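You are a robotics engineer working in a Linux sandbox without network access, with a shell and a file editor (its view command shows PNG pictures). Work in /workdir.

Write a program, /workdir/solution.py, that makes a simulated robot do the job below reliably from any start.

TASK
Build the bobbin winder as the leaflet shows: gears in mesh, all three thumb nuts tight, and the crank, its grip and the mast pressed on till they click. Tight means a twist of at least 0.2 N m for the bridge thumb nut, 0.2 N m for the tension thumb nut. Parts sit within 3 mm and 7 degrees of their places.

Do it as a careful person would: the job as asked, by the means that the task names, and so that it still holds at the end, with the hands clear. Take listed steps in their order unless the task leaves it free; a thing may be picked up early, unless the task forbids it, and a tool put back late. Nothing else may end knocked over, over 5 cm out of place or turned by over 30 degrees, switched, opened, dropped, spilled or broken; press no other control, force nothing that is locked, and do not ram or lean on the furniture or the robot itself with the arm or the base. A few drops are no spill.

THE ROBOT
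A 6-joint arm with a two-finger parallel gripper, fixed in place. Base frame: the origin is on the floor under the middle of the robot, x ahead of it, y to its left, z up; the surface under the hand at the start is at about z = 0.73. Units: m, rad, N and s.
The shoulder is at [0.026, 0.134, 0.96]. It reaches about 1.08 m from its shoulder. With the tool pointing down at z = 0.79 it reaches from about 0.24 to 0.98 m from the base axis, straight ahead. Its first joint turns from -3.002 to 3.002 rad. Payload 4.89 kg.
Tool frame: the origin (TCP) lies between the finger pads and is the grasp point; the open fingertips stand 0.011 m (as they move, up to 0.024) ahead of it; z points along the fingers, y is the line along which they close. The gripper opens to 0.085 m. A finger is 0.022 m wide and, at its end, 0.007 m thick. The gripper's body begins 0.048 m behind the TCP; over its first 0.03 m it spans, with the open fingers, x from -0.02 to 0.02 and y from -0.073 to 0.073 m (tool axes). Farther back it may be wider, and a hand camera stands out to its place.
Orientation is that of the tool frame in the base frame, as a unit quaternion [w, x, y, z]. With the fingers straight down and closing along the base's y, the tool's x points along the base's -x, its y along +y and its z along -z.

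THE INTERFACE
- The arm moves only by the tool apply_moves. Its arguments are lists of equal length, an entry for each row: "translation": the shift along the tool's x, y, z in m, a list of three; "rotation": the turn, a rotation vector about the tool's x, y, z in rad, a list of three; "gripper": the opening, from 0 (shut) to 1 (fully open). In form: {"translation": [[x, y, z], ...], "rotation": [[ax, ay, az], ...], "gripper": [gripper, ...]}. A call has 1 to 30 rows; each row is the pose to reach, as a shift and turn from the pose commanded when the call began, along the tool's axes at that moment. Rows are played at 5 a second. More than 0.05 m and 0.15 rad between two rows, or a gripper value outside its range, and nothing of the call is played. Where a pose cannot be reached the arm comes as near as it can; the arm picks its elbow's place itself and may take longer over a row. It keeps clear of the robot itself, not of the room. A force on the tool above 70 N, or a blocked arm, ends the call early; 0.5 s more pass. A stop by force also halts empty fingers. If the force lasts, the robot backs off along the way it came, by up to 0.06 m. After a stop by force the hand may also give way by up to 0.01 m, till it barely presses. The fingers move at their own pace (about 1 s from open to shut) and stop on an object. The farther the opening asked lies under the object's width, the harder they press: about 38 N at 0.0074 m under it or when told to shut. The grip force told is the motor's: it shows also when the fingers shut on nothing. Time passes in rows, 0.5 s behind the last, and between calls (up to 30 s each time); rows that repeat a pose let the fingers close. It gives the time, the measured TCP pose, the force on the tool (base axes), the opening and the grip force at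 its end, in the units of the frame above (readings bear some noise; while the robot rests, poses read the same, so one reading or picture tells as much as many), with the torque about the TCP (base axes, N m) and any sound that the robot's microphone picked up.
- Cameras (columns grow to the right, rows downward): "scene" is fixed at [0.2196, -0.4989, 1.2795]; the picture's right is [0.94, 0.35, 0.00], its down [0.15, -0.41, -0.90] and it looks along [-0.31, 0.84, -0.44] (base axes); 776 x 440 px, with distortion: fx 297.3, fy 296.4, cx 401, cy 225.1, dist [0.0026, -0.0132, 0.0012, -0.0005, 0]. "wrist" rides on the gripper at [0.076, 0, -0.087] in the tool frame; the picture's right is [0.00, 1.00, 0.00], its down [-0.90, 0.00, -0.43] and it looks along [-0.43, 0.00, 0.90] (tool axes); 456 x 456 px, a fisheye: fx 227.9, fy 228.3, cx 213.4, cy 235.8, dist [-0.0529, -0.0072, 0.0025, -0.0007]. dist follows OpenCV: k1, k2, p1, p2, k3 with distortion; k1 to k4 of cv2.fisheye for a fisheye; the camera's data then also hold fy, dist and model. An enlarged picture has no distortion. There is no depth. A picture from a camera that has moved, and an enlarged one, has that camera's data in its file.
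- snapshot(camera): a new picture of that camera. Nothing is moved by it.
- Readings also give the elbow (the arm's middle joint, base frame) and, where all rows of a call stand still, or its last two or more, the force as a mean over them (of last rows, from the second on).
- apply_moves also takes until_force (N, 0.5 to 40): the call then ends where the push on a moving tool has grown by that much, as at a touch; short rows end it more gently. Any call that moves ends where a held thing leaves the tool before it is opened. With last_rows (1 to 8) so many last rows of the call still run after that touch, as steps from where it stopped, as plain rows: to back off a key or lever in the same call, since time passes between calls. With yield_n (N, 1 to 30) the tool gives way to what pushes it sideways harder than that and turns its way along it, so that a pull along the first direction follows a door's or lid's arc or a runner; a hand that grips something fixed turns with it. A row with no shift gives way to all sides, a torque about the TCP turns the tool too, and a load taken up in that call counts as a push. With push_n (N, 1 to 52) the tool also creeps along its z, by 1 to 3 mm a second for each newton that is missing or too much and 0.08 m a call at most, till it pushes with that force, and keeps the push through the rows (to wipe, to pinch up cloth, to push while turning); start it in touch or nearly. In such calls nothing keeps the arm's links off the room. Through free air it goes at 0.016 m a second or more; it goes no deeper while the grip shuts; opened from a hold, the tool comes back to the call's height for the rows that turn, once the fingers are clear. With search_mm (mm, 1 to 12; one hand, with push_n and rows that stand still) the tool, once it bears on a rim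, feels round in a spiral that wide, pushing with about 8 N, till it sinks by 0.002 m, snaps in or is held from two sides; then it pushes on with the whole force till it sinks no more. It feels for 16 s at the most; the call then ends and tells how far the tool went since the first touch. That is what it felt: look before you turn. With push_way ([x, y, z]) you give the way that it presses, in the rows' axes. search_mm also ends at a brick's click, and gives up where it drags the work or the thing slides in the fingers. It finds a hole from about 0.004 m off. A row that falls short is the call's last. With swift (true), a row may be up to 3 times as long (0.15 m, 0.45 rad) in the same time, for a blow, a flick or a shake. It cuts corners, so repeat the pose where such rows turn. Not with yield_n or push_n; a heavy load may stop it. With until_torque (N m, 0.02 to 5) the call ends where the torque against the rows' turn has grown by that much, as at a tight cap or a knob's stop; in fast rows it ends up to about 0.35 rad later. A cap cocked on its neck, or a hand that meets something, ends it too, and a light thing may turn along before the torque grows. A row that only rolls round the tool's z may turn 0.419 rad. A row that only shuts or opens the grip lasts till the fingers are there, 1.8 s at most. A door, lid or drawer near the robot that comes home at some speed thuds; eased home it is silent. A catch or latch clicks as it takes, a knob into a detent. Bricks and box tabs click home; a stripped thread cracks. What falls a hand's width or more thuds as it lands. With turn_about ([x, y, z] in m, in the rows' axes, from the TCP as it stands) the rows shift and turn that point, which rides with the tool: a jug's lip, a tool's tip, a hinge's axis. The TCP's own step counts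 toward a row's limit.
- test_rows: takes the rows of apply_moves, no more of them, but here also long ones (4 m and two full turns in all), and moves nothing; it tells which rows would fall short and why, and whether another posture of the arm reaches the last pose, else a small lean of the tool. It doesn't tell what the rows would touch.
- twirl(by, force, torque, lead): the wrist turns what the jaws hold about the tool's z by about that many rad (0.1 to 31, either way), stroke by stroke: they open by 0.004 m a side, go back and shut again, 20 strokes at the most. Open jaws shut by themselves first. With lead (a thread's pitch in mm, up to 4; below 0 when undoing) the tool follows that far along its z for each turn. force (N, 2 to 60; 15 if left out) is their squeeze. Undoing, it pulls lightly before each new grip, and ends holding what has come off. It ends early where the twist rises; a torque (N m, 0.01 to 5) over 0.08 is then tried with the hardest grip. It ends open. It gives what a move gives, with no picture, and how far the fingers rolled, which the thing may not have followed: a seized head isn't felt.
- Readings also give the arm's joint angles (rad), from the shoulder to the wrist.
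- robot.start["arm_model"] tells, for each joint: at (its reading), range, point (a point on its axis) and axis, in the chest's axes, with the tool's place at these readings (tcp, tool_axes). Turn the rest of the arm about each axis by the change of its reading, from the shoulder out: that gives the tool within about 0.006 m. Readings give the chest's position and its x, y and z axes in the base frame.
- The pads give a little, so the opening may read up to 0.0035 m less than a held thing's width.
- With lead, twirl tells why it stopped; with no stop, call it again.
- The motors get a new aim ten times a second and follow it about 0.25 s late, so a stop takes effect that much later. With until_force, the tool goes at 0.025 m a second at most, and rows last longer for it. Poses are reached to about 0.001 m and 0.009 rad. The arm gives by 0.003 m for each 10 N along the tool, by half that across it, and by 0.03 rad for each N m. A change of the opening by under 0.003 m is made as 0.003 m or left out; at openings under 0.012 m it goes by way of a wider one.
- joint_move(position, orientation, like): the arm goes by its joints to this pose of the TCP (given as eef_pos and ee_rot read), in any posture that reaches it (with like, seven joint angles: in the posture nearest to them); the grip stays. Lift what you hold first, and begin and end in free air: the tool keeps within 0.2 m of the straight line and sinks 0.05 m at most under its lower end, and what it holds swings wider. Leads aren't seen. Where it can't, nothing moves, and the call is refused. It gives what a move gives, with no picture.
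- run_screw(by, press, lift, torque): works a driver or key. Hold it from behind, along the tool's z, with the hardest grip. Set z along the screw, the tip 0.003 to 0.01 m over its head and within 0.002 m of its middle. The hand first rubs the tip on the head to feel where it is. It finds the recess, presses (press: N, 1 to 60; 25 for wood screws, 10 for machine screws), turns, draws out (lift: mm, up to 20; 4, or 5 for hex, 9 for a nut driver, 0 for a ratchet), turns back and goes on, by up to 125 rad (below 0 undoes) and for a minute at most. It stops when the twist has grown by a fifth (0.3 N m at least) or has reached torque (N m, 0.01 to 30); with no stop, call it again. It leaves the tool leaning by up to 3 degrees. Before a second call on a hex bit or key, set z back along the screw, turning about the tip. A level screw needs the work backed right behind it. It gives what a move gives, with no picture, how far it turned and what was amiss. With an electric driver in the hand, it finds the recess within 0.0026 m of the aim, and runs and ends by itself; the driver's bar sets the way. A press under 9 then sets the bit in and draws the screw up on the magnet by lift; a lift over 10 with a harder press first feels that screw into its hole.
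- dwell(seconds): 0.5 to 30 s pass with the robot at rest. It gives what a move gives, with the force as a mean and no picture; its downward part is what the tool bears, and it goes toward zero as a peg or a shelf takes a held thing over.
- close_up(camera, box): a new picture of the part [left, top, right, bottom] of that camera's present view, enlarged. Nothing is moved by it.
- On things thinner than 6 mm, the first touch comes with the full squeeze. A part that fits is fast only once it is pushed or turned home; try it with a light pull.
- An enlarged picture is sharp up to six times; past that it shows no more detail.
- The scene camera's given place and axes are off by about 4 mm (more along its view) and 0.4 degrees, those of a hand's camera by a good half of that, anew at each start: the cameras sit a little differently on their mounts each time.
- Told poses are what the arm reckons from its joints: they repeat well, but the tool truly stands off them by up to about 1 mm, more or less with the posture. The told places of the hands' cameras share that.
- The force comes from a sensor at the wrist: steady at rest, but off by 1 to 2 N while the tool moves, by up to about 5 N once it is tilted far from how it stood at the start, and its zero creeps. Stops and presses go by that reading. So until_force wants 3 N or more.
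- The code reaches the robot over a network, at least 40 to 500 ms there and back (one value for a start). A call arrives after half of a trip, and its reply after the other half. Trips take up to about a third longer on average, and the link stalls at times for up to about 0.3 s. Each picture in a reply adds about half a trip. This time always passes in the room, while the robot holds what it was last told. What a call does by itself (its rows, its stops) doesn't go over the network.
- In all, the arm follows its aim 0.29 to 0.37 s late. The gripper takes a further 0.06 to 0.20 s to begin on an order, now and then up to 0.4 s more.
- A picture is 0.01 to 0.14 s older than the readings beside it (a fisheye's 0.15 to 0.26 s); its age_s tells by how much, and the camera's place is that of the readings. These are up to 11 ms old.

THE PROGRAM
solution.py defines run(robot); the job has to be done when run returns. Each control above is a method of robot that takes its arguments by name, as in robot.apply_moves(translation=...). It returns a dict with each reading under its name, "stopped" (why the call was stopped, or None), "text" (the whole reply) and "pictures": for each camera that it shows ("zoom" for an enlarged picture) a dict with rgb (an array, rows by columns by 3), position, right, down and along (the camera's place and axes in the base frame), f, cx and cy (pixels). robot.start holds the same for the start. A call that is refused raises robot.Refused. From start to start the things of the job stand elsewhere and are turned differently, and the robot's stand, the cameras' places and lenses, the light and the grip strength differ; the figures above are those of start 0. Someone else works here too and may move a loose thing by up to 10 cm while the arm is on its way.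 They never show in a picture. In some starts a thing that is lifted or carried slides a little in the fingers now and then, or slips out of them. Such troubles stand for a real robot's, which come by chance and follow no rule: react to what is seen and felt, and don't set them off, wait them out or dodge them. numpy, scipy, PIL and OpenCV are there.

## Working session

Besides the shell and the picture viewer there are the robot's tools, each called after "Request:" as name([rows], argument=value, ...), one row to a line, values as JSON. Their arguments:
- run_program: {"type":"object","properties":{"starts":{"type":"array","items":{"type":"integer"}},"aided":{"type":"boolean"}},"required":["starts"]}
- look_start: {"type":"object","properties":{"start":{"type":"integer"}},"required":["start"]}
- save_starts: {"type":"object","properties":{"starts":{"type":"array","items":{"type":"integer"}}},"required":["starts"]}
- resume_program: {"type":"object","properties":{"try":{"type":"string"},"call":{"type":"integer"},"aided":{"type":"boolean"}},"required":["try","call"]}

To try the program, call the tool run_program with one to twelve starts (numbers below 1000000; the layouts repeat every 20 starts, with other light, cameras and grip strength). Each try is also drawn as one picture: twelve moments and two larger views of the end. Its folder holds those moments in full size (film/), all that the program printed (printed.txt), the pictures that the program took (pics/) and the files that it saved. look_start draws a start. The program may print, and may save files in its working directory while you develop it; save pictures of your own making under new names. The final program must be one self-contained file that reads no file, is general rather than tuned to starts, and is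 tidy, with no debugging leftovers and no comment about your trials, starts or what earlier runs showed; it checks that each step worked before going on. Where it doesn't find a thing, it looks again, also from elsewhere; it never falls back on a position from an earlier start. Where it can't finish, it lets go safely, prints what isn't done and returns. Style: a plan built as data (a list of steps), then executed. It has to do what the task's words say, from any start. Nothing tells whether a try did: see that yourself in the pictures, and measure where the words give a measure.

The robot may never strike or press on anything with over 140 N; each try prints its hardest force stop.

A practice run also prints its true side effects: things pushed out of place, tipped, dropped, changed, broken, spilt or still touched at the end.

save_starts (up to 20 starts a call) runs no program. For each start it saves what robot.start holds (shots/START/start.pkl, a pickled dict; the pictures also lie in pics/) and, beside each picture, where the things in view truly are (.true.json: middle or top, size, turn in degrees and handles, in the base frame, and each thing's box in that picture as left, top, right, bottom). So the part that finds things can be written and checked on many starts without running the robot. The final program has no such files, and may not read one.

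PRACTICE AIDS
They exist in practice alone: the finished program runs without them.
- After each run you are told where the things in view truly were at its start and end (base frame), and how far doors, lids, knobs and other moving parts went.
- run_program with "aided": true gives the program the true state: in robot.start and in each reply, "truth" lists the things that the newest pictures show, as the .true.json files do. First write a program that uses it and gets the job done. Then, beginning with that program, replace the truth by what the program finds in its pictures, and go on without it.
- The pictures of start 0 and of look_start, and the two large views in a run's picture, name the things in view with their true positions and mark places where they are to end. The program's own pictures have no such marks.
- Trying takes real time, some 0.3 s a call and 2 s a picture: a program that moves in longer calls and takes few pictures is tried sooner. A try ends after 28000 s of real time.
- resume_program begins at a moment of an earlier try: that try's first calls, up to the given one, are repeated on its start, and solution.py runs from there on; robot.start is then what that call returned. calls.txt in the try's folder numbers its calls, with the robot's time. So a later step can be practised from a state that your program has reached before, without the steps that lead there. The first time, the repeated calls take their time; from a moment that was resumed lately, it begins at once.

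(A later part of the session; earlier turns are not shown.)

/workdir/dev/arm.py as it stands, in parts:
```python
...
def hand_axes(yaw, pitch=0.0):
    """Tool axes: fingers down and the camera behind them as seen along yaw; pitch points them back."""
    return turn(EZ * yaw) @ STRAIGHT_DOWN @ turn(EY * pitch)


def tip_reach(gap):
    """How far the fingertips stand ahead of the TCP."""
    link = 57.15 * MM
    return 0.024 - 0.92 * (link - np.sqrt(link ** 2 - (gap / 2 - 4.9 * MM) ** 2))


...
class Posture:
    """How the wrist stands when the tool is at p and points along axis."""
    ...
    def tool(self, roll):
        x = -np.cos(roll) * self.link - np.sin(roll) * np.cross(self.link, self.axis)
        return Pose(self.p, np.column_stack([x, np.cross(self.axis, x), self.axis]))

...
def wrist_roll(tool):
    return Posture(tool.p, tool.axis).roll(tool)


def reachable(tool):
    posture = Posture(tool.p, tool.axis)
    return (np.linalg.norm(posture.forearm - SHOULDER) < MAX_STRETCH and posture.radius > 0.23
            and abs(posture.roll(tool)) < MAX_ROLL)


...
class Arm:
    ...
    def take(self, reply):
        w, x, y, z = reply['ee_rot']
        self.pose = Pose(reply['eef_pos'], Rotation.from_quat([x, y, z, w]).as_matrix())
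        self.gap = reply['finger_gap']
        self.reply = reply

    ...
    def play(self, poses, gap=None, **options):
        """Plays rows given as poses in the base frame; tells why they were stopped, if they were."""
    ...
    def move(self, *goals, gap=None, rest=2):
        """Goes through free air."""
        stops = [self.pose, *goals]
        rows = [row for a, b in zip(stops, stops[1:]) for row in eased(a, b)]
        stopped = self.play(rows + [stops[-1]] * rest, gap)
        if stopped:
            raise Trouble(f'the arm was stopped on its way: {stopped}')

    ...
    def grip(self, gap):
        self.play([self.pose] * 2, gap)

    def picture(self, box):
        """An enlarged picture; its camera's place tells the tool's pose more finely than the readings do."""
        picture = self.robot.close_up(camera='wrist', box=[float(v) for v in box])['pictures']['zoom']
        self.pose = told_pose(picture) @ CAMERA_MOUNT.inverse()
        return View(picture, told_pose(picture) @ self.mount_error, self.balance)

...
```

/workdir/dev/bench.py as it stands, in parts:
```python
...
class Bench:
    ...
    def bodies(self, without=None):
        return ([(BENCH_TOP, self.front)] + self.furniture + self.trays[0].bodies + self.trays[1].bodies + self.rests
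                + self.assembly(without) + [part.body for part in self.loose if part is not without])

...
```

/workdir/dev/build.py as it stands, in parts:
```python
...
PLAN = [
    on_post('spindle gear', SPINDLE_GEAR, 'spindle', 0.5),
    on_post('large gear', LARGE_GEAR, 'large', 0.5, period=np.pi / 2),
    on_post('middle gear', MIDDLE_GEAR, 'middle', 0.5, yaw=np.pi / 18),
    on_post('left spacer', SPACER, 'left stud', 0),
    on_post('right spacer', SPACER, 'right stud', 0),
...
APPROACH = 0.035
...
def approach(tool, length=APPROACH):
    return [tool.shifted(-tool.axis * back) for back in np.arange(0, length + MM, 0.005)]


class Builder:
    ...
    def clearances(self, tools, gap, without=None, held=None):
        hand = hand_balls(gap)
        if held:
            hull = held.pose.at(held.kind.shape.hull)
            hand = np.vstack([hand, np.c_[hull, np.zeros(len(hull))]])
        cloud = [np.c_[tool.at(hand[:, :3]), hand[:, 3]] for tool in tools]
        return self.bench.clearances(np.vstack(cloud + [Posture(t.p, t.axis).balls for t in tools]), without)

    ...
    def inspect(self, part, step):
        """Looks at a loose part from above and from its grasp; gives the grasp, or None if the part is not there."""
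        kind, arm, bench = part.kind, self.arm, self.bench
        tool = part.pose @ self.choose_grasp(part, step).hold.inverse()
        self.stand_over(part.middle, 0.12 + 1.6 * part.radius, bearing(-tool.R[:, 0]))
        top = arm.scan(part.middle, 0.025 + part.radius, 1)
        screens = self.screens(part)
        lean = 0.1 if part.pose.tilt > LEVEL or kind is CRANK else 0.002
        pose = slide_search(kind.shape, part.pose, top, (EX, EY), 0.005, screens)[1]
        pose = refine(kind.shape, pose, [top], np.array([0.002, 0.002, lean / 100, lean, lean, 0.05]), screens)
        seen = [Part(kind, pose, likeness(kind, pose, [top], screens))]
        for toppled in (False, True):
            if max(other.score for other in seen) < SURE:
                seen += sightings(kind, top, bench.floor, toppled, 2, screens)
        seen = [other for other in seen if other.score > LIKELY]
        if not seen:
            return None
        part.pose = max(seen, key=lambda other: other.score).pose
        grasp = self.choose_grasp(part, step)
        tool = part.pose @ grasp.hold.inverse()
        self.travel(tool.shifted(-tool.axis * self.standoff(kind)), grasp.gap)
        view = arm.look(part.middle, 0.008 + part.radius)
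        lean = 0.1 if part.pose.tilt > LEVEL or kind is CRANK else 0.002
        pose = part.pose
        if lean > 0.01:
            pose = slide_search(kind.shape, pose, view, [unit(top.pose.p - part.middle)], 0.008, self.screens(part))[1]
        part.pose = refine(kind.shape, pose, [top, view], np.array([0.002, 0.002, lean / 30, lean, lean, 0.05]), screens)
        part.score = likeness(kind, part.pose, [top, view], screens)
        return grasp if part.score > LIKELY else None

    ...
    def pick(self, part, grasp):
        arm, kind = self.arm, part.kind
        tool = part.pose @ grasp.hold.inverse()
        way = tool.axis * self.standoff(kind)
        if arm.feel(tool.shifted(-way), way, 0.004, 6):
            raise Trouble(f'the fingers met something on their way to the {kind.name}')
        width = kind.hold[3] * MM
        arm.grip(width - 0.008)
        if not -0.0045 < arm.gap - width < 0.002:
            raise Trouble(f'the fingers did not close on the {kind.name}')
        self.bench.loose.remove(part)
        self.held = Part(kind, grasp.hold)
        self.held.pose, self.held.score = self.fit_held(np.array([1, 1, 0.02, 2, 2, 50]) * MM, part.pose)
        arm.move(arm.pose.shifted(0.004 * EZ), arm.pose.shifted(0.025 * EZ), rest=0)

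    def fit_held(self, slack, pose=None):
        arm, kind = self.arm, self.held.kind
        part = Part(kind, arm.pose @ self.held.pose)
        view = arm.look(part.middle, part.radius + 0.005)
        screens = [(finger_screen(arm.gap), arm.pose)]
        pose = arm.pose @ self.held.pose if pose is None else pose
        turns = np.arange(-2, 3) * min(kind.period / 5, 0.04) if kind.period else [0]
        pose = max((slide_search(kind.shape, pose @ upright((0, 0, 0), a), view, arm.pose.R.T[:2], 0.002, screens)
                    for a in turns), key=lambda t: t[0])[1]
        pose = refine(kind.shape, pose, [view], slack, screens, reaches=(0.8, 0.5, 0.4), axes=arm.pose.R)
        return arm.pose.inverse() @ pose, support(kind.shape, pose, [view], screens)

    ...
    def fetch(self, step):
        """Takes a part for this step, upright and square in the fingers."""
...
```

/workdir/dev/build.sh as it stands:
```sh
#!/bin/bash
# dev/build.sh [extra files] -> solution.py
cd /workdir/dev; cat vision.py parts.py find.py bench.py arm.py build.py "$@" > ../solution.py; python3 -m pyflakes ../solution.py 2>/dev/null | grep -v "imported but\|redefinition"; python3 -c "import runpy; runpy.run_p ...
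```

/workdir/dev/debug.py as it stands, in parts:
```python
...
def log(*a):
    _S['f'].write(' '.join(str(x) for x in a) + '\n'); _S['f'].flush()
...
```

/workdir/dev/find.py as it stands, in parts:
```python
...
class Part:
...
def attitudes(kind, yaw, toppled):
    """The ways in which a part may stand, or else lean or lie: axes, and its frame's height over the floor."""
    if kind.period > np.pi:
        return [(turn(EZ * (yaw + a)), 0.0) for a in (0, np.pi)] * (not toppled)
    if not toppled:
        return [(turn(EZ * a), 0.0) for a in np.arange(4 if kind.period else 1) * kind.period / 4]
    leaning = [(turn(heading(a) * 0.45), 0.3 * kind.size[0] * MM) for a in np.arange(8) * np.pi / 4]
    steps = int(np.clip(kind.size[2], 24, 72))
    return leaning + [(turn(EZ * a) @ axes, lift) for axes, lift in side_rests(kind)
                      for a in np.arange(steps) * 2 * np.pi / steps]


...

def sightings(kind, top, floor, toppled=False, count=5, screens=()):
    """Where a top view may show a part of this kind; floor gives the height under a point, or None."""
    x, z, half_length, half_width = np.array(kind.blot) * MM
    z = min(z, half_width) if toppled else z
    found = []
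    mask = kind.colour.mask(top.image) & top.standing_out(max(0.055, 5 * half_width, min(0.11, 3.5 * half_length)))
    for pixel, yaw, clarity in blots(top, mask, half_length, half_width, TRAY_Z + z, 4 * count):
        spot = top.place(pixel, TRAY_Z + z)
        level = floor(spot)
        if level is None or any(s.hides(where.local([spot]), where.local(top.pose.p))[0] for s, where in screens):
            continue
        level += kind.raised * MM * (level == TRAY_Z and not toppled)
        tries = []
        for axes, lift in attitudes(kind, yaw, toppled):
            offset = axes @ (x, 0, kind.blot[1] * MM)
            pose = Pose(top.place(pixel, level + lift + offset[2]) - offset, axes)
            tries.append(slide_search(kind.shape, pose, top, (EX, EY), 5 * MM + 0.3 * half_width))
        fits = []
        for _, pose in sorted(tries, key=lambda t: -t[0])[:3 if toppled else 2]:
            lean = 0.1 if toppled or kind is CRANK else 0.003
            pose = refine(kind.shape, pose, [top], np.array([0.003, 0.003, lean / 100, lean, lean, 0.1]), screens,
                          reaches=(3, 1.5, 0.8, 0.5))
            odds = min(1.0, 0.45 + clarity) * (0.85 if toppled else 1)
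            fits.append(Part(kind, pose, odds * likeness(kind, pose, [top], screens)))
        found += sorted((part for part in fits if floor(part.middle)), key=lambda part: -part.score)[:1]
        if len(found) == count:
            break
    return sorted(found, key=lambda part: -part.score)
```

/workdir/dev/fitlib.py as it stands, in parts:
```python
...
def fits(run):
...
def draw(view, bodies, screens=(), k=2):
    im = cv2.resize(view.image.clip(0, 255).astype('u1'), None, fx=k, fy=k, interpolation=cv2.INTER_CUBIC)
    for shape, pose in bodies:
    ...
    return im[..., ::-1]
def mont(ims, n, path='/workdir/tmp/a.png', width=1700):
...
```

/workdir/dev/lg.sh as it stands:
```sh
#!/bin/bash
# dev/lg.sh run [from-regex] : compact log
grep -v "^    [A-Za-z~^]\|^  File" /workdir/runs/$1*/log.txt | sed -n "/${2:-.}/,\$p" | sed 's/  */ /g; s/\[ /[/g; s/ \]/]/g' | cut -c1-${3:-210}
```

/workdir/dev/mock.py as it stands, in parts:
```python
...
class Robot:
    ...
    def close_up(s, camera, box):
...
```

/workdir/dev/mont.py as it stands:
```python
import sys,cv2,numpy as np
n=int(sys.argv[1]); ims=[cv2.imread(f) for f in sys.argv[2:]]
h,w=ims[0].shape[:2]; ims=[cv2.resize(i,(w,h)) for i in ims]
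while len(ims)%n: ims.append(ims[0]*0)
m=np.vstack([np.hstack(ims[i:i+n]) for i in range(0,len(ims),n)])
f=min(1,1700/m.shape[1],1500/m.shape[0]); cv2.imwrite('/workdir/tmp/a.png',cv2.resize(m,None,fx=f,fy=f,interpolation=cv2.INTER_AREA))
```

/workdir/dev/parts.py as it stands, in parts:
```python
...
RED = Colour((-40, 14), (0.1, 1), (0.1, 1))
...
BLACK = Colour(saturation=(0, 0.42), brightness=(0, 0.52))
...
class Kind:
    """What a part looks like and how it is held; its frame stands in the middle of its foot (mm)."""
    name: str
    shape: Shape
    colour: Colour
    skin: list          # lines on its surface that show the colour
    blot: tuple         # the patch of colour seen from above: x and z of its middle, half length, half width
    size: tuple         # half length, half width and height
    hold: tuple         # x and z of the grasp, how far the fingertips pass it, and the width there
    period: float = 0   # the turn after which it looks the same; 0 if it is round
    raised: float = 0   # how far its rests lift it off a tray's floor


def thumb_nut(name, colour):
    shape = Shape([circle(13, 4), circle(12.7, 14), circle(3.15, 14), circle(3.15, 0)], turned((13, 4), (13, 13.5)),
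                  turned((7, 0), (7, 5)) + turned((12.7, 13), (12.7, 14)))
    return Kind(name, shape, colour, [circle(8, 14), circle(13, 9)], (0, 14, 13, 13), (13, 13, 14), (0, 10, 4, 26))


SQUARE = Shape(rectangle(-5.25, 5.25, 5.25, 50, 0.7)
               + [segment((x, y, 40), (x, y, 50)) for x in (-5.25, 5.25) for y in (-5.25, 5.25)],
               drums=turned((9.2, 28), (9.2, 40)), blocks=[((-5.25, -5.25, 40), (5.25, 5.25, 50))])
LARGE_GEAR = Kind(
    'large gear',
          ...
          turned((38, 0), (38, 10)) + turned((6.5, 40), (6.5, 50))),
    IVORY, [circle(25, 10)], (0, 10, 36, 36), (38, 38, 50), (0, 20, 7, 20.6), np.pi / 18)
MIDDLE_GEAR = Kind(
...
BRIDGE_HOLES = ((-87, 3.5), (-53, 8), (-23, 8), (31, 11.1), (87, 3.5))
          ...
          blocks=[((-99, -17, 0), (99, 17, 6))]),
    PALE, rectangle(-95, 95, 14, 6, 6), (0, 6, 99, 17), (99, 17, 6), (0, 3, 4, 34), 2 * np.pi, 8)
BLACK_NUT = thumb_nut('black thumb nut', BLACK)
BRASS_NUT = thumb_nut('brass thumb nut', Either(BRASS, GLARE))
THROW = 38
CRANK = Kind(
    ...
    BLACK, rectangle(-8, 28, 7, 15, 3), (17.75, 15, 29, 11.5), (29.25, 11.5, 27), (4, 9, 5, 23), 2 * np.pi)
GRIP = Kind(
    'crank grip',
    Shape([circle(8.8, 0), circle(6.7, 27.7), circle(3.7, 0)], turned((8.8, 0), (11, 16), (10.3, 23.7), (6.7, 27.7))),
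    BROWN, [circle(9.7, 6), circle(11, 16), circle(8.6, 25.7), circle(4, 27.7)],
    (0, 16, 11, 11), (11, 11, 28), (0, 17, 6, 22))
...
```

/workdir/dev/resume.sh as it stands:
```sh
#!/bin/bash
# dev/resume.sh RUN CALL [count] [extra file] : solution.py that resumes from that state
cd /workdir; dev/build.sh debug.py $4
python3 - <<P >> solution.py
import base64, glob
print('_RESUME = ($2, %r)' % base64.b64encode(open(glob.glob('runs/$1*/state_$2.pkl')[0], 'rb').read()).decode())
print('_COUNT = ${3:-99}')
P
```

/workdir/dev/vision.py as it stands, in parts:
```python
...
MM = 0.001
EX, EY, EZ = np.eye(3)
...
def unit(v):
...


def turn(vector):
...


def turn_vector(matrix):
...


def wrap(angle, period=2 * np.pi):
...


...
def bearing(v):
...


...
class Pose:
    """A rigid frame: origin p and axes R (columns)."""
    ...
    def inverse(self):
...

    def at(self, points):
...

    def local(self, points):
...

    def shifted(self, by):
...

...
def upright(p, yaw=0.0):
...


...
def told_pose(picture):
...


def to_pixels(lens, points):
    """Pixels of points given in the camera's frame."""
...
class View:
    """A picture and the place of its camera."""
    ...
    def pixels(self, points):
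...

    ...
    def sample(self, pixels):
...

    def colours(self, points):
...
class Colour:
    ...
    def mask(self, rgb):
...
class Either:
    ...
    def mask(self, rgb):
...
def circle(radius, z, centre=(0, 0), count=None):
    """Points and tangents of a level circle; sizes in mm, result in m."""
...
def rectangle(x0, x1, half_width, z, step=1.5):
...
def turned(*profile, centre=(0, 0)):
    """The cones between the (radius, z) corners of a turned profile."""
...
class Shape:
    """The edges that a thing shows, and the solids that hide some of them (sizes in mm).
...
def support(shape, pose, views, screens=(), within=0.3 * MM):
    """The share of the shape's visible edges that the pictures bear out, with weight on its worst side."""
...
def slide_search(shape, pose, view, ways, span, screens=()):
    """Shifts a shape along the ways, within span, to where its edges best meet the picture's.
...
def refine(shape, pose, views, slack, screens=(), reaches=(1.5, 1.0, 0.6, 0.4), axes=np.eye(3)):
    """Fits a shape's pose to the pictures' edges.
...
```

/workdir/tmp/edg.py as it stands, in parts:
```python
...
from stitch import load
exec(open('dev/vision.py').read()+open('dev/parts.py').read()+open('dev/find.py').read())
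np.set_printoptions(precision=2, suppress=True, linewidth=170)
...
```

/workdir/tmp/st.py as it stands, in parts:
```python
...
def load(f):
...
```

View /workdir/tmp/a.png

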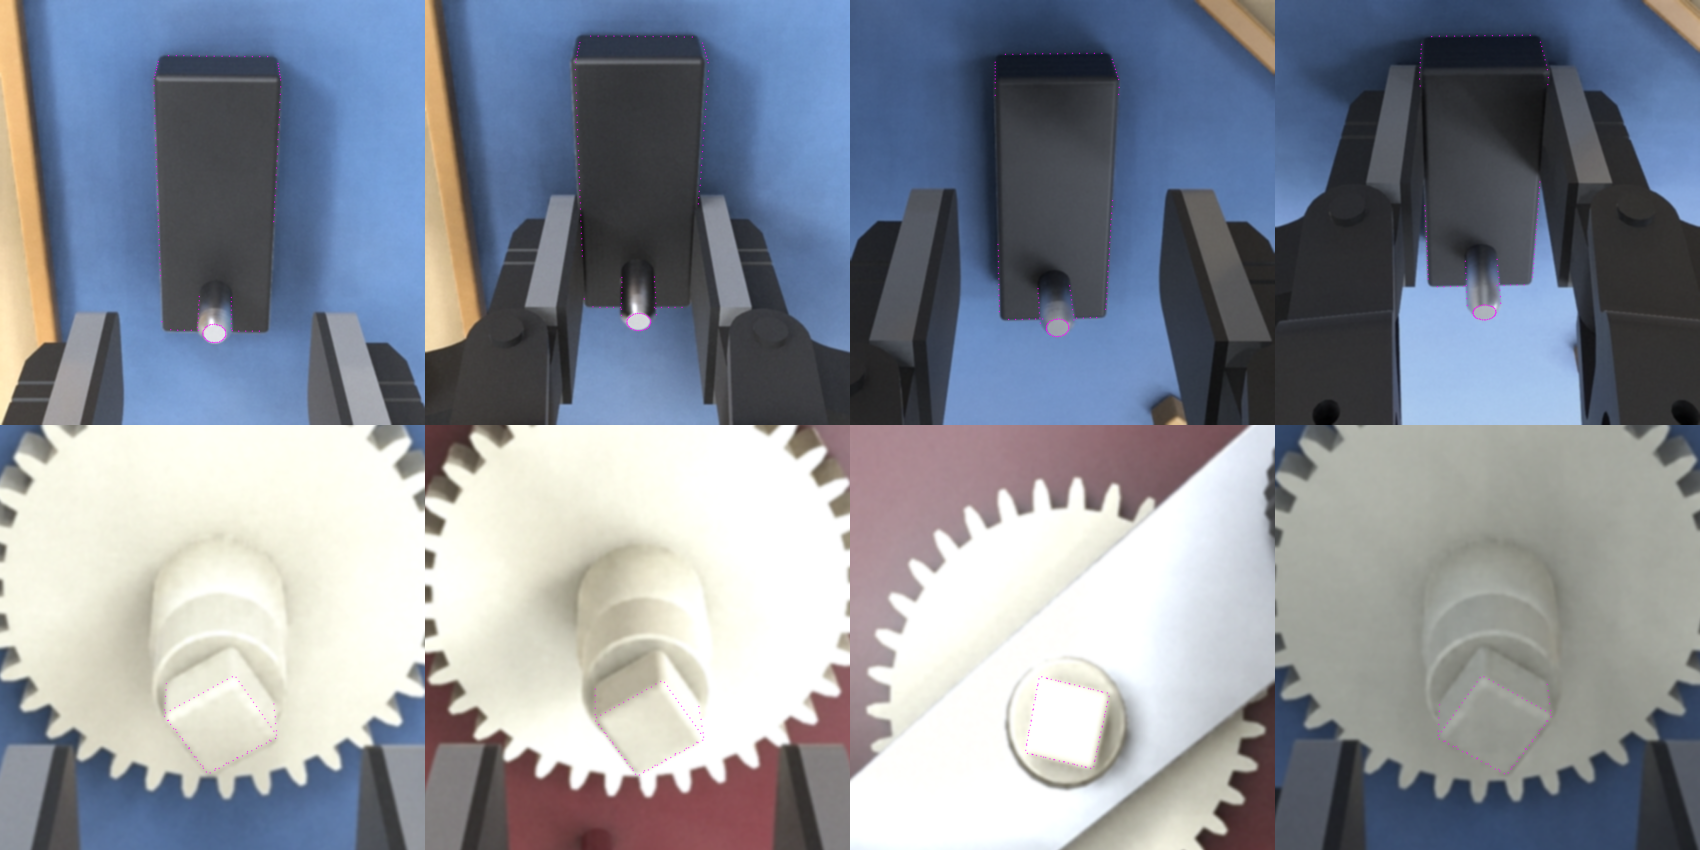

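```bash
cd /workdir; python3 - <<'E'
s = open('dev/parts.py').read()
a = s.index("THROW = 38"); b = s.index("GRIP = Kind(")
s = s[:a] + '''THROW = 37
CRANK_PIN = [circle(2.3, 27.2, (THROW, 0), 40)], turned((3.45, 14), (3.45, 26), centre=(THROW, 0))
CRANK = Kind(
    'crank', Shape(*CRANK_PIN, blocks=[((-12, -11.9, 0), (47, 11.9, 14))], rounding=1.2),
    BLACK, rectangle(-8, 28, 7, 14, 3), (17.5, 14, 29.5, 12), (29.5, 12, 27), (4, 9, 5, 24), 2 * np.pi,
    mark=Shape(*CRANK_PIN), repeat=np.pi)
''' + s[b:]
a = s.index("SQUARE = Shape"); b = s.index("LARGE_GEAR = Kind(")
s = s[:a] + '''SQUARE = Shape(rectangle(-5.25, 5.25, 5.25, 49, 0.7), drums=turned((9.2, 28), (9.2, 40)),
               blocks=[((-5.25, -5.25, 38), (5.25, 5.25, 49))], rounding=0.4)
''' + s[b:]
s = s.replace("(0, 20, 7, 20.6), np.pi / 18)", "(0, 20, 7, 20.6), np.pi / 2,\n    mark=SQUARE, repeat=np.pi / 18)")
s = s.replace("(0, 3, 4, 34), 2 * np.pi, 8)", "(0, 3, 4, 34), 2 * np.pi, 8,\n    mark=Shape([circle(r, 6, (x, 0)) for x, r in BRIDGE_HOLES[1:4]]), repeat=np.pi)")
s = s.replace('''    raised: float = 0   # how far its rests lift it off a tray's floor
''', '''    raised: float = 0   # how far its rests lift it off a tray's floor
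    mark: Shape = None  # a detail that tells apart the turns which its outline leaves open
    repeat: float = 0   # the step between those turns

    @property
    def outline_period(self):
        return self.repeat or self.period
''')
open('dev/parts.py','w').write(s)
s = open('dev/find.py').read()
s = s.replace("np.arange(4 if kind.period else 1) * kind.period / 4]", "np.arange(4 if kind.period else 1) * kind.outline_period / 4]")
s = s.replace('''def sightings(''', '''def oriented(kind, pose, views, screens=()):
    """Of the poses that share this one's outline, the one that the part's mark bears out."""
    if kind.mark is None:
        return pose
    middle = Pose((kind.blot[0] * MM, 0, 0))
    poses = [pose @ middle @ upright((0, 0, 0), i * kind.repeat) @ middle.inverse()
             for i in range(round(kind.period / kind.repeat))]
    return max(poses, key=lambda pose: support(kind.mark, pose, views, screens, within=0.5 * MM))


def sightings(''')
open('dev/find.py','w').write(s)
s = open('dev/build.py').read()
s = s.replace("min(kind.period / 5, 0.04)", "min(kind.outline_period / 5, 0.04)")
s = s.replace('''        part.pose = max(seen, key=lambda other: other.score).pose
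''', '''        part.pose = oriented(kind, max(seen, key=lambda other: other.score).pose, [top], screens)
''')
s = s.replace('''        part.pose = refine(kind.shape, pose, [top, view], np.array([0.002, 0.002, lean / 30, lean, lean, 0.05]), screens)
''', '''        part.pose = refine(kind.shape, pose, [top, view], np.array([0.002, 0.002, lean / 30, lean, lean, 0.05]), screens)
''')
s = s.replace("arm.grip(width - 0.008)", "arm.grip(width - 0.012)")
open('dev/build.py','w').write(s)
E
cat > dev/x1.py <<'E'
def _experiment(b):
    arm = b.arm; step = PLAN[8]
    b.fetch(step)
    cam = told_pose(arm.robot.snapshot(camera='scene')['pictures']['scene']); log('cam', cam.p, cam.axis)
    arm.move(Pose((*arm.pose.p[:2], 1.05), arm.pose.R))
    for d in (0.25, 0.35, 0.5, 0.65):
        p = cam.p + d * cam.axis
        z = -cam.axis; y = unit(np.cross(z, EZ)); R = np.column_stack([np.cross(y, z), y, z])
        q = Rotation.from_matrix(R).as_quat()
        try:
            arm.take(arm.robot.joint_move(position=p.tolist(), orientation=[q[3], *q[:3]])); break
        except Exception as e: log(d, e)
    pic = arm.robot.snapshot(camera='scene')['pictures']['scene']
    c = to_pixels(pic, told_pose(pic).local(Part(CRANK, arm.pose @ b.held.pose).middle)); h = 0.05 * pic['f'] / d
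    z = arm.robot.close_up(camera='scene', box=[c[0]-h*1.3, c[1]-h, c[0]+h*1.3, c[1]+h])['pictures']['zoom']
    pickle.dump((z, (arm.pose @ b.held.pose).p, (arm.pose @ b.held.pose).R), open('under.pkl', 'wb'))
    cv2.imwrite('under.png', z['rgb'][..., ::-1])
E
dev/resume.sh 017_start3 172 1 x1.py; cat runs/017_start3/pics/000_scene.json | head -c 400
```

```text
{"position": [0.3995, 0.6494, 1.4391], "right": [-0.7418, 0.6707, 0.0], "down": [0.5217, 0.577, -0.6285], "along": [-0.4215, -0.4662, -0.7778], "f": 292.9, "cx": 401.0, "cy": 225.1, "fy": 292.0, "dist": [0.0026, -0.0132, 0.0012, -0.0005, 0], "model": "radial", "age_s": 0.051}
```

Request:
resume_program(try="runs/017_start3", call=172)

```text
start 3: the program ran to its end; ended at 654 s after 16 calls; force stops 0; side effects: bw crank is still touched; picture: runs/018_start3/film.png
truly, at the start (base frame, m): winder base middle [0.376, 0.397, 0.765], turned 145.0 degrees; large gear middle [0.705, 0.238, 0.762], turned -63.0 degrees; middle gear middle [0.606, 0.215, 0.748], turned -42.0 degrees; spindle gear middle [0.654, 0.172, 0.755], turned -42.0 degrees; bridge spacer middle [0.558, 0.175, 0.744], turned -42.0 degrees; bridge spacer middle [0.6, 0.138, 0.744], turned -42.0 degrees; gear bridge middle [0.549, 0.25, 0.748], turned 48.0 degrees; bare steel bobbin middle [0.03, 0.594, 0.743], turned -115.0 degrees; tension disc middle [0.161, 0.592, 0.747], turned -45.0 degrees; tension disc middle [0.211, 0.541, 0.747], turned -45.0 degrees; tension felt middle [0.11, 0.643, 0.747], turned -45.0 degrees; tension spring middle [0.186, 0.786, 0.737], turned 91.0 degrees; cone holder middle [0.196, 0.651, 0.753], turned -94.0 degrees; small thread cone middle [0.325, 0.752, 0.769],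 turned -1.0 degrees; bridge thumb nut middle [0.602, 0.067, 0.744], turned 75.0 degrees; bridge thumb nut middle [0.113, 0.556, 0.744], turned 112.0 degrees
truly, at the end (base frame, m): winder base middle [0.375, 0.397, 0.765], turned 145.0 degrees; large gear middle [0.316, 0.438, 0.772], turned -15.0 degrees; middle gear middle [0.36, 0.407, 0.758], turned -55.0 degrees; spindle gear middle [0.385, 0.39, 0.765], turned -37.0 degrees; gear bridge middle [0.342, 0.42, 0.763], turned 145.0 degrees; bare steel bobbin middle [0.03, 0.594, 0.743], turned -115.0 degrees; tension disc middle [0.161, 0.592, 0.747], turned -45.0 degrees; tension disc middle [0.211, 0.541, 0.747], turned -45.0 degrees; tension felt middle [0.11, 0.643, 0.747], turned -45.0 degrees; tension spring middle [0.186, 0.786, 0.737], turned 91.0 degrees; cone holder middle [0.196, 0.651, 0.753], turned -94.0 degrees; small thread cone middle [0.325, 0.752, 0.769], turned -1.0 degrees; bridge thumb nut middle [0.413, 0.37, 0.773], turned 87.0 degrees; bridge thumb nut middle [0.27, 0.469, 0.773], turned 68.0 degrees; winder crank middle [0.543, 0.121, 1.038], turned 90.0 degrees; crank grip middle [0.685, 0.147, 0.747], turned -55.0 degrees
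```

```bash
cd /workdir; dev/lg.sh 018 . 250; ls runs/018_start3; head -3 runs/018_start3/calls.txt; tail -3 runs/018_start3/calls.txt
```

```text
 grasp [539.81 101.8 735.43] yaw 90.5 tilt 10.6 sc 0.53 cost 2.57 gap 34 pitch 0 roll 1.63 [4. 0. 30.59]
 inspect o001 d [-0.08 0.54 1.66] rot [1.27 -2.07 -1.77] sup [0.36] z 737.1
 grasp [542.85 103.88 735.67] yaw 90.0 tilt 2.9 sc 0.53 cost 0.82 gap 34 pitch 0 roll 1.65 [4. 0. 27.59]
 inspect o002 d [0.09 -0.11 0.52] rot [-0.39 -0.07 0.15] sup [0.62, 0.65] z 735.2
 #178 t 647.8 z 762.4 gap 24.0 gf 44.2 F [-0.1 0.6 0.6] Tz -0.02 
 fit_held o004 d [-0.36 0.29 0.] rot [0.02 0.09 0.41] sup [0.57] z 735.2
cam [0.4 0.65 1.44] [-0.42 -0.47 -0.78]
0.25 it found no way there; nothing moved
0.35 it found no way there; nothing moved
0.5 it found no way there; nothing moved
0.65 it found no way there; nothing moved
end real 18
calls.txt
film
film.png
fits.pkl
log.txt
o001_survey_inspect.png
o002_survey_inspect.png
o003_survey_inspect.png
o004_survey_fit_held.png
pics
printed.txt
replies.pkl
solution.py
under.pkl
under.png
1 4.5 s apply_moves
2 4.7 s snapshot
3 8.9 s apply_moves
182 652.7 s apply_moves
183 653.7 s snapshot
184 654.0 s close_up
```

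```bash
cd /workdir; python3 - <<'E'
s = open('dev/x1.py').read()
a = s.index("    for d in"); b = s.index("    pic = arm.robot")
s = s[:a] + '''    d = 0.27; p = cam.p + d * cam.axis; out = unit(-cam.axis * (1, 1, 0))
    arm.move(Posture(p - 0.1 * EZ, -EZ).tool(0))
    try:
        for a in (0.6, 1.2, 1.7, 2.0):
            R = turn(np.cross(-EZ, out) * a) @ Posture(p, -EZ).tool(0).R
            rows = [Pose(arm.pose.p + (p - arm.pose.p) * s, turn(turn_vector(R @ arm.pose.R.T) * s) @ arm.pose.R) for s in np.linspace(0.1, 1, 10)]
            log(a, arm.play(rows + rows[-1:] * 2), arm.pose.axis)
    except Exception as e: log(e)
    arm.picture((100, 100, 300, 300))
''' + s[b:]
open('dev/x1.py','w').write(s)
E
dev/resume.sh 017_start3 172 1 x1.py
```

```text
(no output)
```

Request:
resume_program(try="runs/017_start3", call=172)

```text
start 3: the program ran to its end; ended at 670 s after 18 calls; force stops 0; side effects: bw crank is still touched; picture: runs/019_start3/film.png
truly, at the start (base frame, m): winder base middle [0.376, 0.397, 0.765], turned 145.0 degrees; large gear middle [0.705, 0.238, 0.762], turned -63.0 degrees; middle gear middle [0.606, 0.215, 0.748], turned -42.0 degrees; spindle gear middle [0.654, 0.172, 0.755], turned -42.0 degrees; bridge spacer middle [0.558, 0.175, 0.744], turned -42.0 degrees; bridge spacer middle [0.6, 0.138, 0.744], turned -42.0 degrees; gear bridge middle [0.549, 0.25, 0.748], turned 48.0 degrees; bare steel bobbin middle [0.03, 0.594, 0.743], turned -115.0 degrees; tension disc middle [0.161, 0.592, 0.747], turned -45.0 degrees; tension disc middle [0.211, 0.541, 0.747], turned -45.0 degrees; tension felt middle [0.11, 0.643, 0.747], turned -45.0 degrees; tension spring middle [0.186, 0.786, 0.737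], turned 91.0 degrees; cone holder middle [0.196, 0.651, 0.753], turned -94.0 degrees; small thread cone middle [0.325, 0.752, 0.769], turned -1.0 degrees; bridge thumb nut middle [0.602, 0.067, 0.744], turned 75.0 degrees; bridge thumb nut middle [0.113, 0.556, 0.744], turned 112.0 degrees
truly, at the end (base frame, m): winder base middle [0.375, 0.397, 0.765], turned 145.0 degrees; large gear middle [0.316, 0.438, 0.772], turned -15.0 degrees; middle gear middle [0.36, 0.407, 0.758], turned -55.0 degrees; spindle gear middle [0.385, 0.39, 0.765], turned -37.0 degrees; gear bridge middle [0.342, 0.42, 0.763], turned 145.0 degrees; bare steel bobbin middle [0.03, 0.594, 0.743], turned -115.0 degrees; tension disc middle [0.161, 0.592, 0.747], turned -45.0 degrees; tension disc middle [0.211, 0.541, 0.747], turned -45.0 degrees; tension felt middle [0.11, 0.643, 0.747], turned -45.0 degrees; tension spring middle [0.186, 0.786, 0.737], turned 91.0 degrees; cone holder middle [0.196, 0.651, 0.753], turned -94.0 degrees; small thread cone middle [0.325, 0.752, 0.769], turned -1.0 degrees; bridge thumb nut middle [0.413, 0.37, 0.773], turned 87.0 degrees; bridge thumb nut middle [0.27, 0.469, 0.773], turned 68.0 degrees; winder crank middle [0.289, 0.529, 1.248], turned -147.0 degrees; crank grip middle [0.685, 0.147, 0.747], turned -55.0 degrees
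```

```bash
cd /workdir; dev/lg.sh 019 cam 250; ls runs/019*/under.png
```

```text
cam [0.4 0.65 1.44] [-0.42 -0.47 -0.78]
0.6 None [0.38 0.42 -0.83]
1.2 None [0.62 0.69 -0.37]
1.7 None [0.66 0.74 0.13]
2.0 None [0.61 0.67 0.42]
end real 32
runs/019_start3/under.png
```

View /workdir/runs/019_start3/under.png

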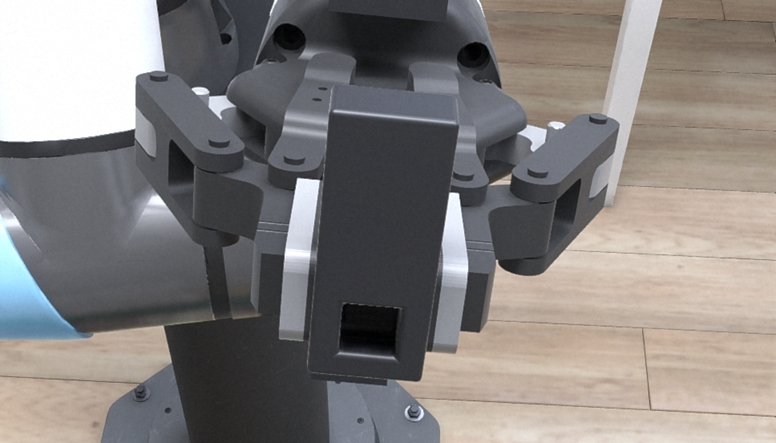

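```bash
cd /workdir; cat > tmp/un.py <<'E'
exec(open('/workdir/dev/fitlib.py').read())
z,p,R = pickle.load(open('/workdir/runs/019_start3/under.pkl','rb'))
v = View(z, told_pose(z)); pose = Pose(p,R); c = v.pose.R
pose = slide_search(CRANK.shape, pose, v, c.T[:2], 0.008)[1]
pose = refine(CRANK.shape, pose, [v], np.array([3,3,5,20,20,20])*MM, axes=c)
xs, ys = np.meshgrid(np.arange(-16, 52, .05), np.arange(-16, 16, .05))
im = v.sample(v.pixels(pose.at(np.dstack([xs, ys, 0*xs])*MM))); im = (im*2).clip(0,255).astype('u1').copy()
for x in range(-15, 51): cv2.line(im, (int((x+16)*20), 310 if x%5 else 295), (int((x+16)*20), 330), (255,0,0) if x else (0,255,0), 1)
for y in range(-15, 16): cv2.line(im, (310 if y%5 else 295, int((y+16)*20)), (330, int((y+16)*20)), (255,0,0), 1)
cv2.imwrite('tmp/a.png', im[...,::-1])
E
python3 tmp/un.py && echo ok
```

```text
ok
```

View /workdir/tmp/a.png

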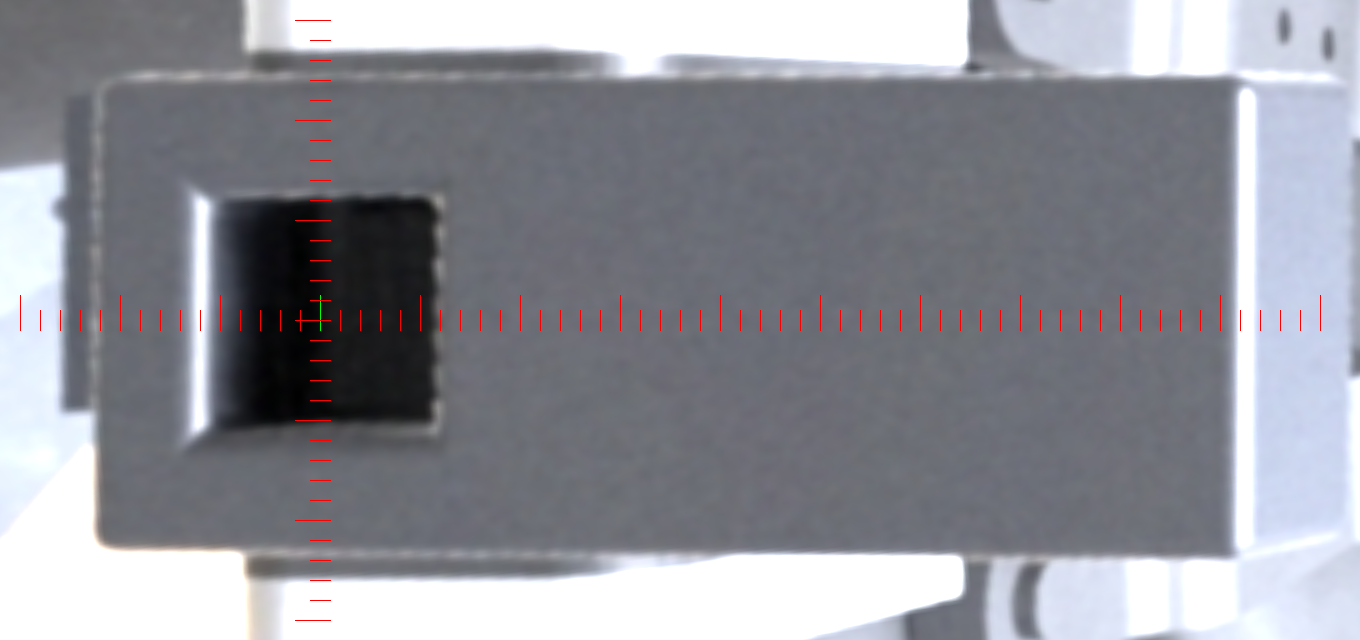

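```bash
cd /workdir; sed -i 's/^THROW = 37$/THROW = 37.3/; s/blocks=\[((-12, -11.9, 0), (47, 11.9, 14))\]/blocks=[((-11.5, -11.9, 0), (47.4, 11.9, 14))]/; s/(17.5, 14, 29.5, 12)/(17.95, 14, 29.5, 12)/' dev/parts.py
cat >> dev/fitlib.py <<'E'
import io, json
def state(run, n):
    u = pickle.Unpickler(open(glob.glob(f'/workdir/runs/{run}*/state_{n}.pkl')[0], 'rb'))
    u.persistent_load = lambda n: None if n == 'robot' else PLAN[n[1]] if isinstance(n, tuple) else globals()[n]
    b = u.load()
    for s, _ in b.bench.bodies(): s.__dict__.setdefault('rounding', 0)
    return b
def load(f):
    pic = json.load(open(f[:-3] + 'json')); pic['rgb'] = cv2.imread(f)[..., ::-1]; return pic
def pic(run, n): return load(glob.glob(f'/workdir/runs/{run}*/pics/{n:03d}_*.png')[0])
def bodyname(b, i):
    s, p = b.bench.bodies()[i]
    for n, v in globals().items():
        if n.isupper() and (v is s or getattr(v, 'shape', None) is s): return n
    return f'body{i}'
E
cat > tmp/g.py <<'E'
exec(open('/workdir/dev/fitlib.py').read())
b = state('017_start2', 222)
g = [p for p in b.bench.loose if p.kind is GRIP][0]
print(g.pose.p, g.pose.axis, g.middle, b.bench.trays[0].pose.local(g.middle)/MM, b.bench.trays[0].half/MM, b.bench.trays[0].pose.yaw)
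up = g.pose.R[2]
x, z, depth, width = np.array(GRIP.hold)*MM
for pitch in (48,60,75,-48,-60):
  for dy in (-15,0,15,165,180,195):
    axes = hand_axes(bearing(up)+np.radians(dy), np.radians(pitch)); w = g.pose.R@axes; lean=np.arccos(-w[2,2])
    if lean>.9: continue
    tool = g.pose @ Pose((x,0,z),axes) @ Pose((0,0,depth-0.003-tip_reach(width)))
    c = b.clearances(approach(tool), width+.005, g)
    print(pitch, dy, round(lean,2), reachable(tool), reachable(tool.shifted(0.1*EZ-APPROACH*tool.axis)), round(wrist_roll(tool),2), c.argmin(), round(c.min()/MM,1))
E
python3 tmp/g.py; python3 - <<'E'
import pickle
f=open('/workdir/runs/017_start3/replies.pkl','rb')
while 1:
    n,name,k,r=pickle.load(f)
    if n in (399,151): print({a:b for a,b in r.items() if a not in('text','pictures') and 'chest' not in a})
    if n==399: break
E
```

```text
[0.48 0.52 0.76] [-0.27 -0.96  0.06] [0.48 0.51 0.76] [124.09 371.32  22.27] [150.14 114.88] 0.8189714349065503
48 -15 0.71 True True 0.66 17 -14.6
48 0 0.67 True True 0.69 9 -6.8
48 15 0.71 True True 0.75 17 -9.9
60 -15 0.53 True True 0.71 17 -11.5
60 0 0.46 True True 0.69 14 -5.3
60 15 0.53 True True 0.71 17 -10.1
75 -15 0.33 True True 0.72 17 -8.3
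75 0 0.2 True True 0.66 14 -5.0
75 15 0.33 True True 0.64 17 -5.9
-48 165 0.71 True True -2.48 17 -14.6
-48 180 0.67 True True -2.45 17 -5.4
-48 195 0.71 True True -2.39 17 -9.9
-60 165 0.53 True True -2.44 17 -11.5
-60 180 0.46 True True -2.45 14 -5.3
-60 195 0.53 True True -2.43 17 -10.1
{'stopped': 'the twist at the wrist rose to the torque asked for', 'clock': 440.2, 'eef_pos': [0.4138, 0.3703, 0.7985], 'ee_rot': [-0.004, -0.104, 0.995, 0.003], 'ft_force': [-0.1, 0.1, 0.6], 'mean force': [-0.14, 0.1, 0.39], 'ft_torque': [0.0, -0.03, 0.01], 'finger_gap': 0.0381, 'grasp_force': 0.0, 'joint angles': [0.539, 0.384, 0.0, 2.114, 2.494, 1.562, 0.332], 'elbow': [0.1929, 0.088, 1.3541], 'fingers rolled': 4.869, 'strokes': 4}
{'stopped': None, 'clock': 1255.2, 'eef_pos': [0.3901, 0.3261, 0.8309], 'ee_rot': [0.011, 0.218, 0.976, 0.002], 'ft_force': [-12.5, -6.3, 45.6], 'mean force': [-5.79, -4.4, 27.58], 'ft_torque': [-0.26, -0.04, -0.04], 'finger_gap': 0.0051, 'grasp_force': 40.8, 'joint angles': [0.492, 0.223, 0.0, 2.234, 2.475, 1.583, 0.932], 'elbow': [0.1389, 0.0509, 1.374], "joints allow a turn about the tool's z of": [2.094, -3.84], 'heard': 'snap'}
```

```bash
cd /workdir; grep stock runs/017_start2/log.txt | sed 's/.*\(.\{130\}\)$/\1/'; ls runs/017_start2/ | grep "state\|stock" | tr '\n' ' '; cat > tmp/g.py <<'E'
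exec(open('/workdir/dev/fitlib.py').read())
for f in sorted(glob.glob('runs/017_start2/state_*'), key=lambda f:int(f.split('_')[-1][:-4]))[:8]:
    b = state('017_start2', f.split('_')[-1][:-4])
    print(f[-8:], [(p.pose.p, round(p.score,2)) for p in b.bench.loose if p.kind is GRIP])
E
python3 tmp/g.py; python3 dev/mont.py 3 runs/017_start2/*stock.png
```

```text
mb nut 0.56; brass thumb nut 0.54; thread cone 0.38; black thumb nut 0.47^32; spacer 0.47; spacer 0.42^25; crank grip 0.31^87 [19]
 0.58; black thumb nut 0.56; brass thumb nut 0.54; thread cone 0.38; black thumb nut 0.47^32; crank grip 0.31^87; bridge 0.84 [14]
o001_survey_stock.png o002_survey_stock.png o042_bridge_stock.png state_104.pkl state_120.pkl state_130.pkl state_156.pkl state_174.pkl state_204.pkl state_222.pkl state_225.pkl state_228.pkl state_43.pkl state_58.pkl state_73.pkl state_88.pkl e_43.pkl [(array([0.48, 0.52, 0.76]), 0.31)]
e_58.pkl [(array([0.48, 0.52, 0.76]), 0.31)]
e_73.pkl [(array([0.48, 0.52, 0.76]), 0.31)]
e_88.pkl [(array([0.48, 0.52, 0.76]), 0.31)]
_104.pkl [(array([0.48, 0.52, 0.76]), 0.31)]
_120.pkl [(array([0.48, 0.52, 0.76]), 0.31)]
_130.pkl [(array([0.48, 0.52, 0.76]), 0.31)]
_156.pkl [(array([0.48, 0.52, 0.76]), 0.31)]
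```

View /workdir/tmp/a.png

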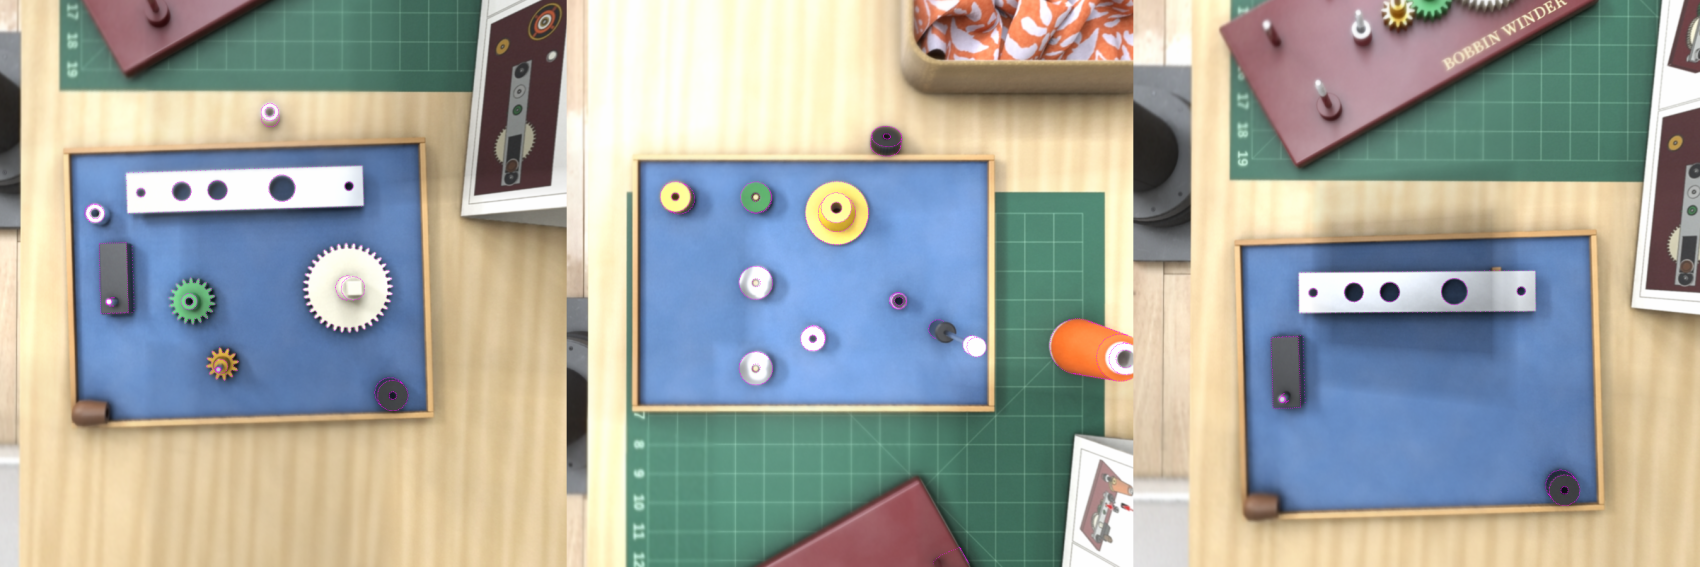

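```bash
cd /workdir; cat > tmp/v.py <<'E'
exec(open('/workdir/dev/fitlib.py').read())
F = fits('017_start3'); ims=[]
for d in F:
    if d['name'] in ('GRIP','CONE','MAST','BLACK_NUT') and len(d['views'])==2 and d['tag']!='right thumb nut':
        for v in d['views']: ims.append(draw(v,[(d['shape'],d['out'])],d['screens']))
mont(ims,4)
for d in F:
    if d['name']=='GRIP' and len(d['views'])==2:
        v=d['views'][0]; c=v.colours(d['out'].at(np.vstack([l[0] for l in GRIP.skin])))
        print(np.percentile(cv2.cvtColor(c.reshape(-1,1,3)/255,cv2.COLOR_RGB2HSV)[:,0],(10,50,90),axis=0).T.round(2).tolist())
for run in ('017_start3','017_start2','015_start0'):
  for d in fits(run)[:8]:
    if d['who']=='sight_base':
        v=d['views'][0]; c=v.colours(d['out'].at(np.vstack([l[0] for l in rectangle(-100,100,40,0)]))); c=c[RED.mask(c)]
        h=cv2.cvtColor(c.reshape(-1,1,3)/255,cv2.COLOR_RGB2HSV)[:,0]; h[:,0]=wrap(h[:,0],360)
        print('plate',np.percentile(h,(10,50,90),axis=0).T.round(2).tolist()); break
E
python3 tmp/v.py
```

```text
[[16.26, 21.22, 242.57], [0.17, 0.34, 0.4], [0.2, 0.28, 0.34]]
[[18.58, 22.47, 277.73], [0.13, 0.35, 0.42], [0.19, 0.28, 0.35]]
plate [[-30.87, -9.08, -7.08], [0.13, 0.39, 0.51], [0.34, 0.44, 0.68]]
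plate [[-6.01, -4.64, -2.38], [0.34, 0.44, 0.49], [0.5, 0.6, 0.7]]Traceback (most recent call last):
  File "/workdir/tmp/v.py", line 12, in <module>
    for d in fits(run)[:8]:
             ~~~~^^^^^
  File "<string>", line 14, in fits
IndexError: list index out of range
```

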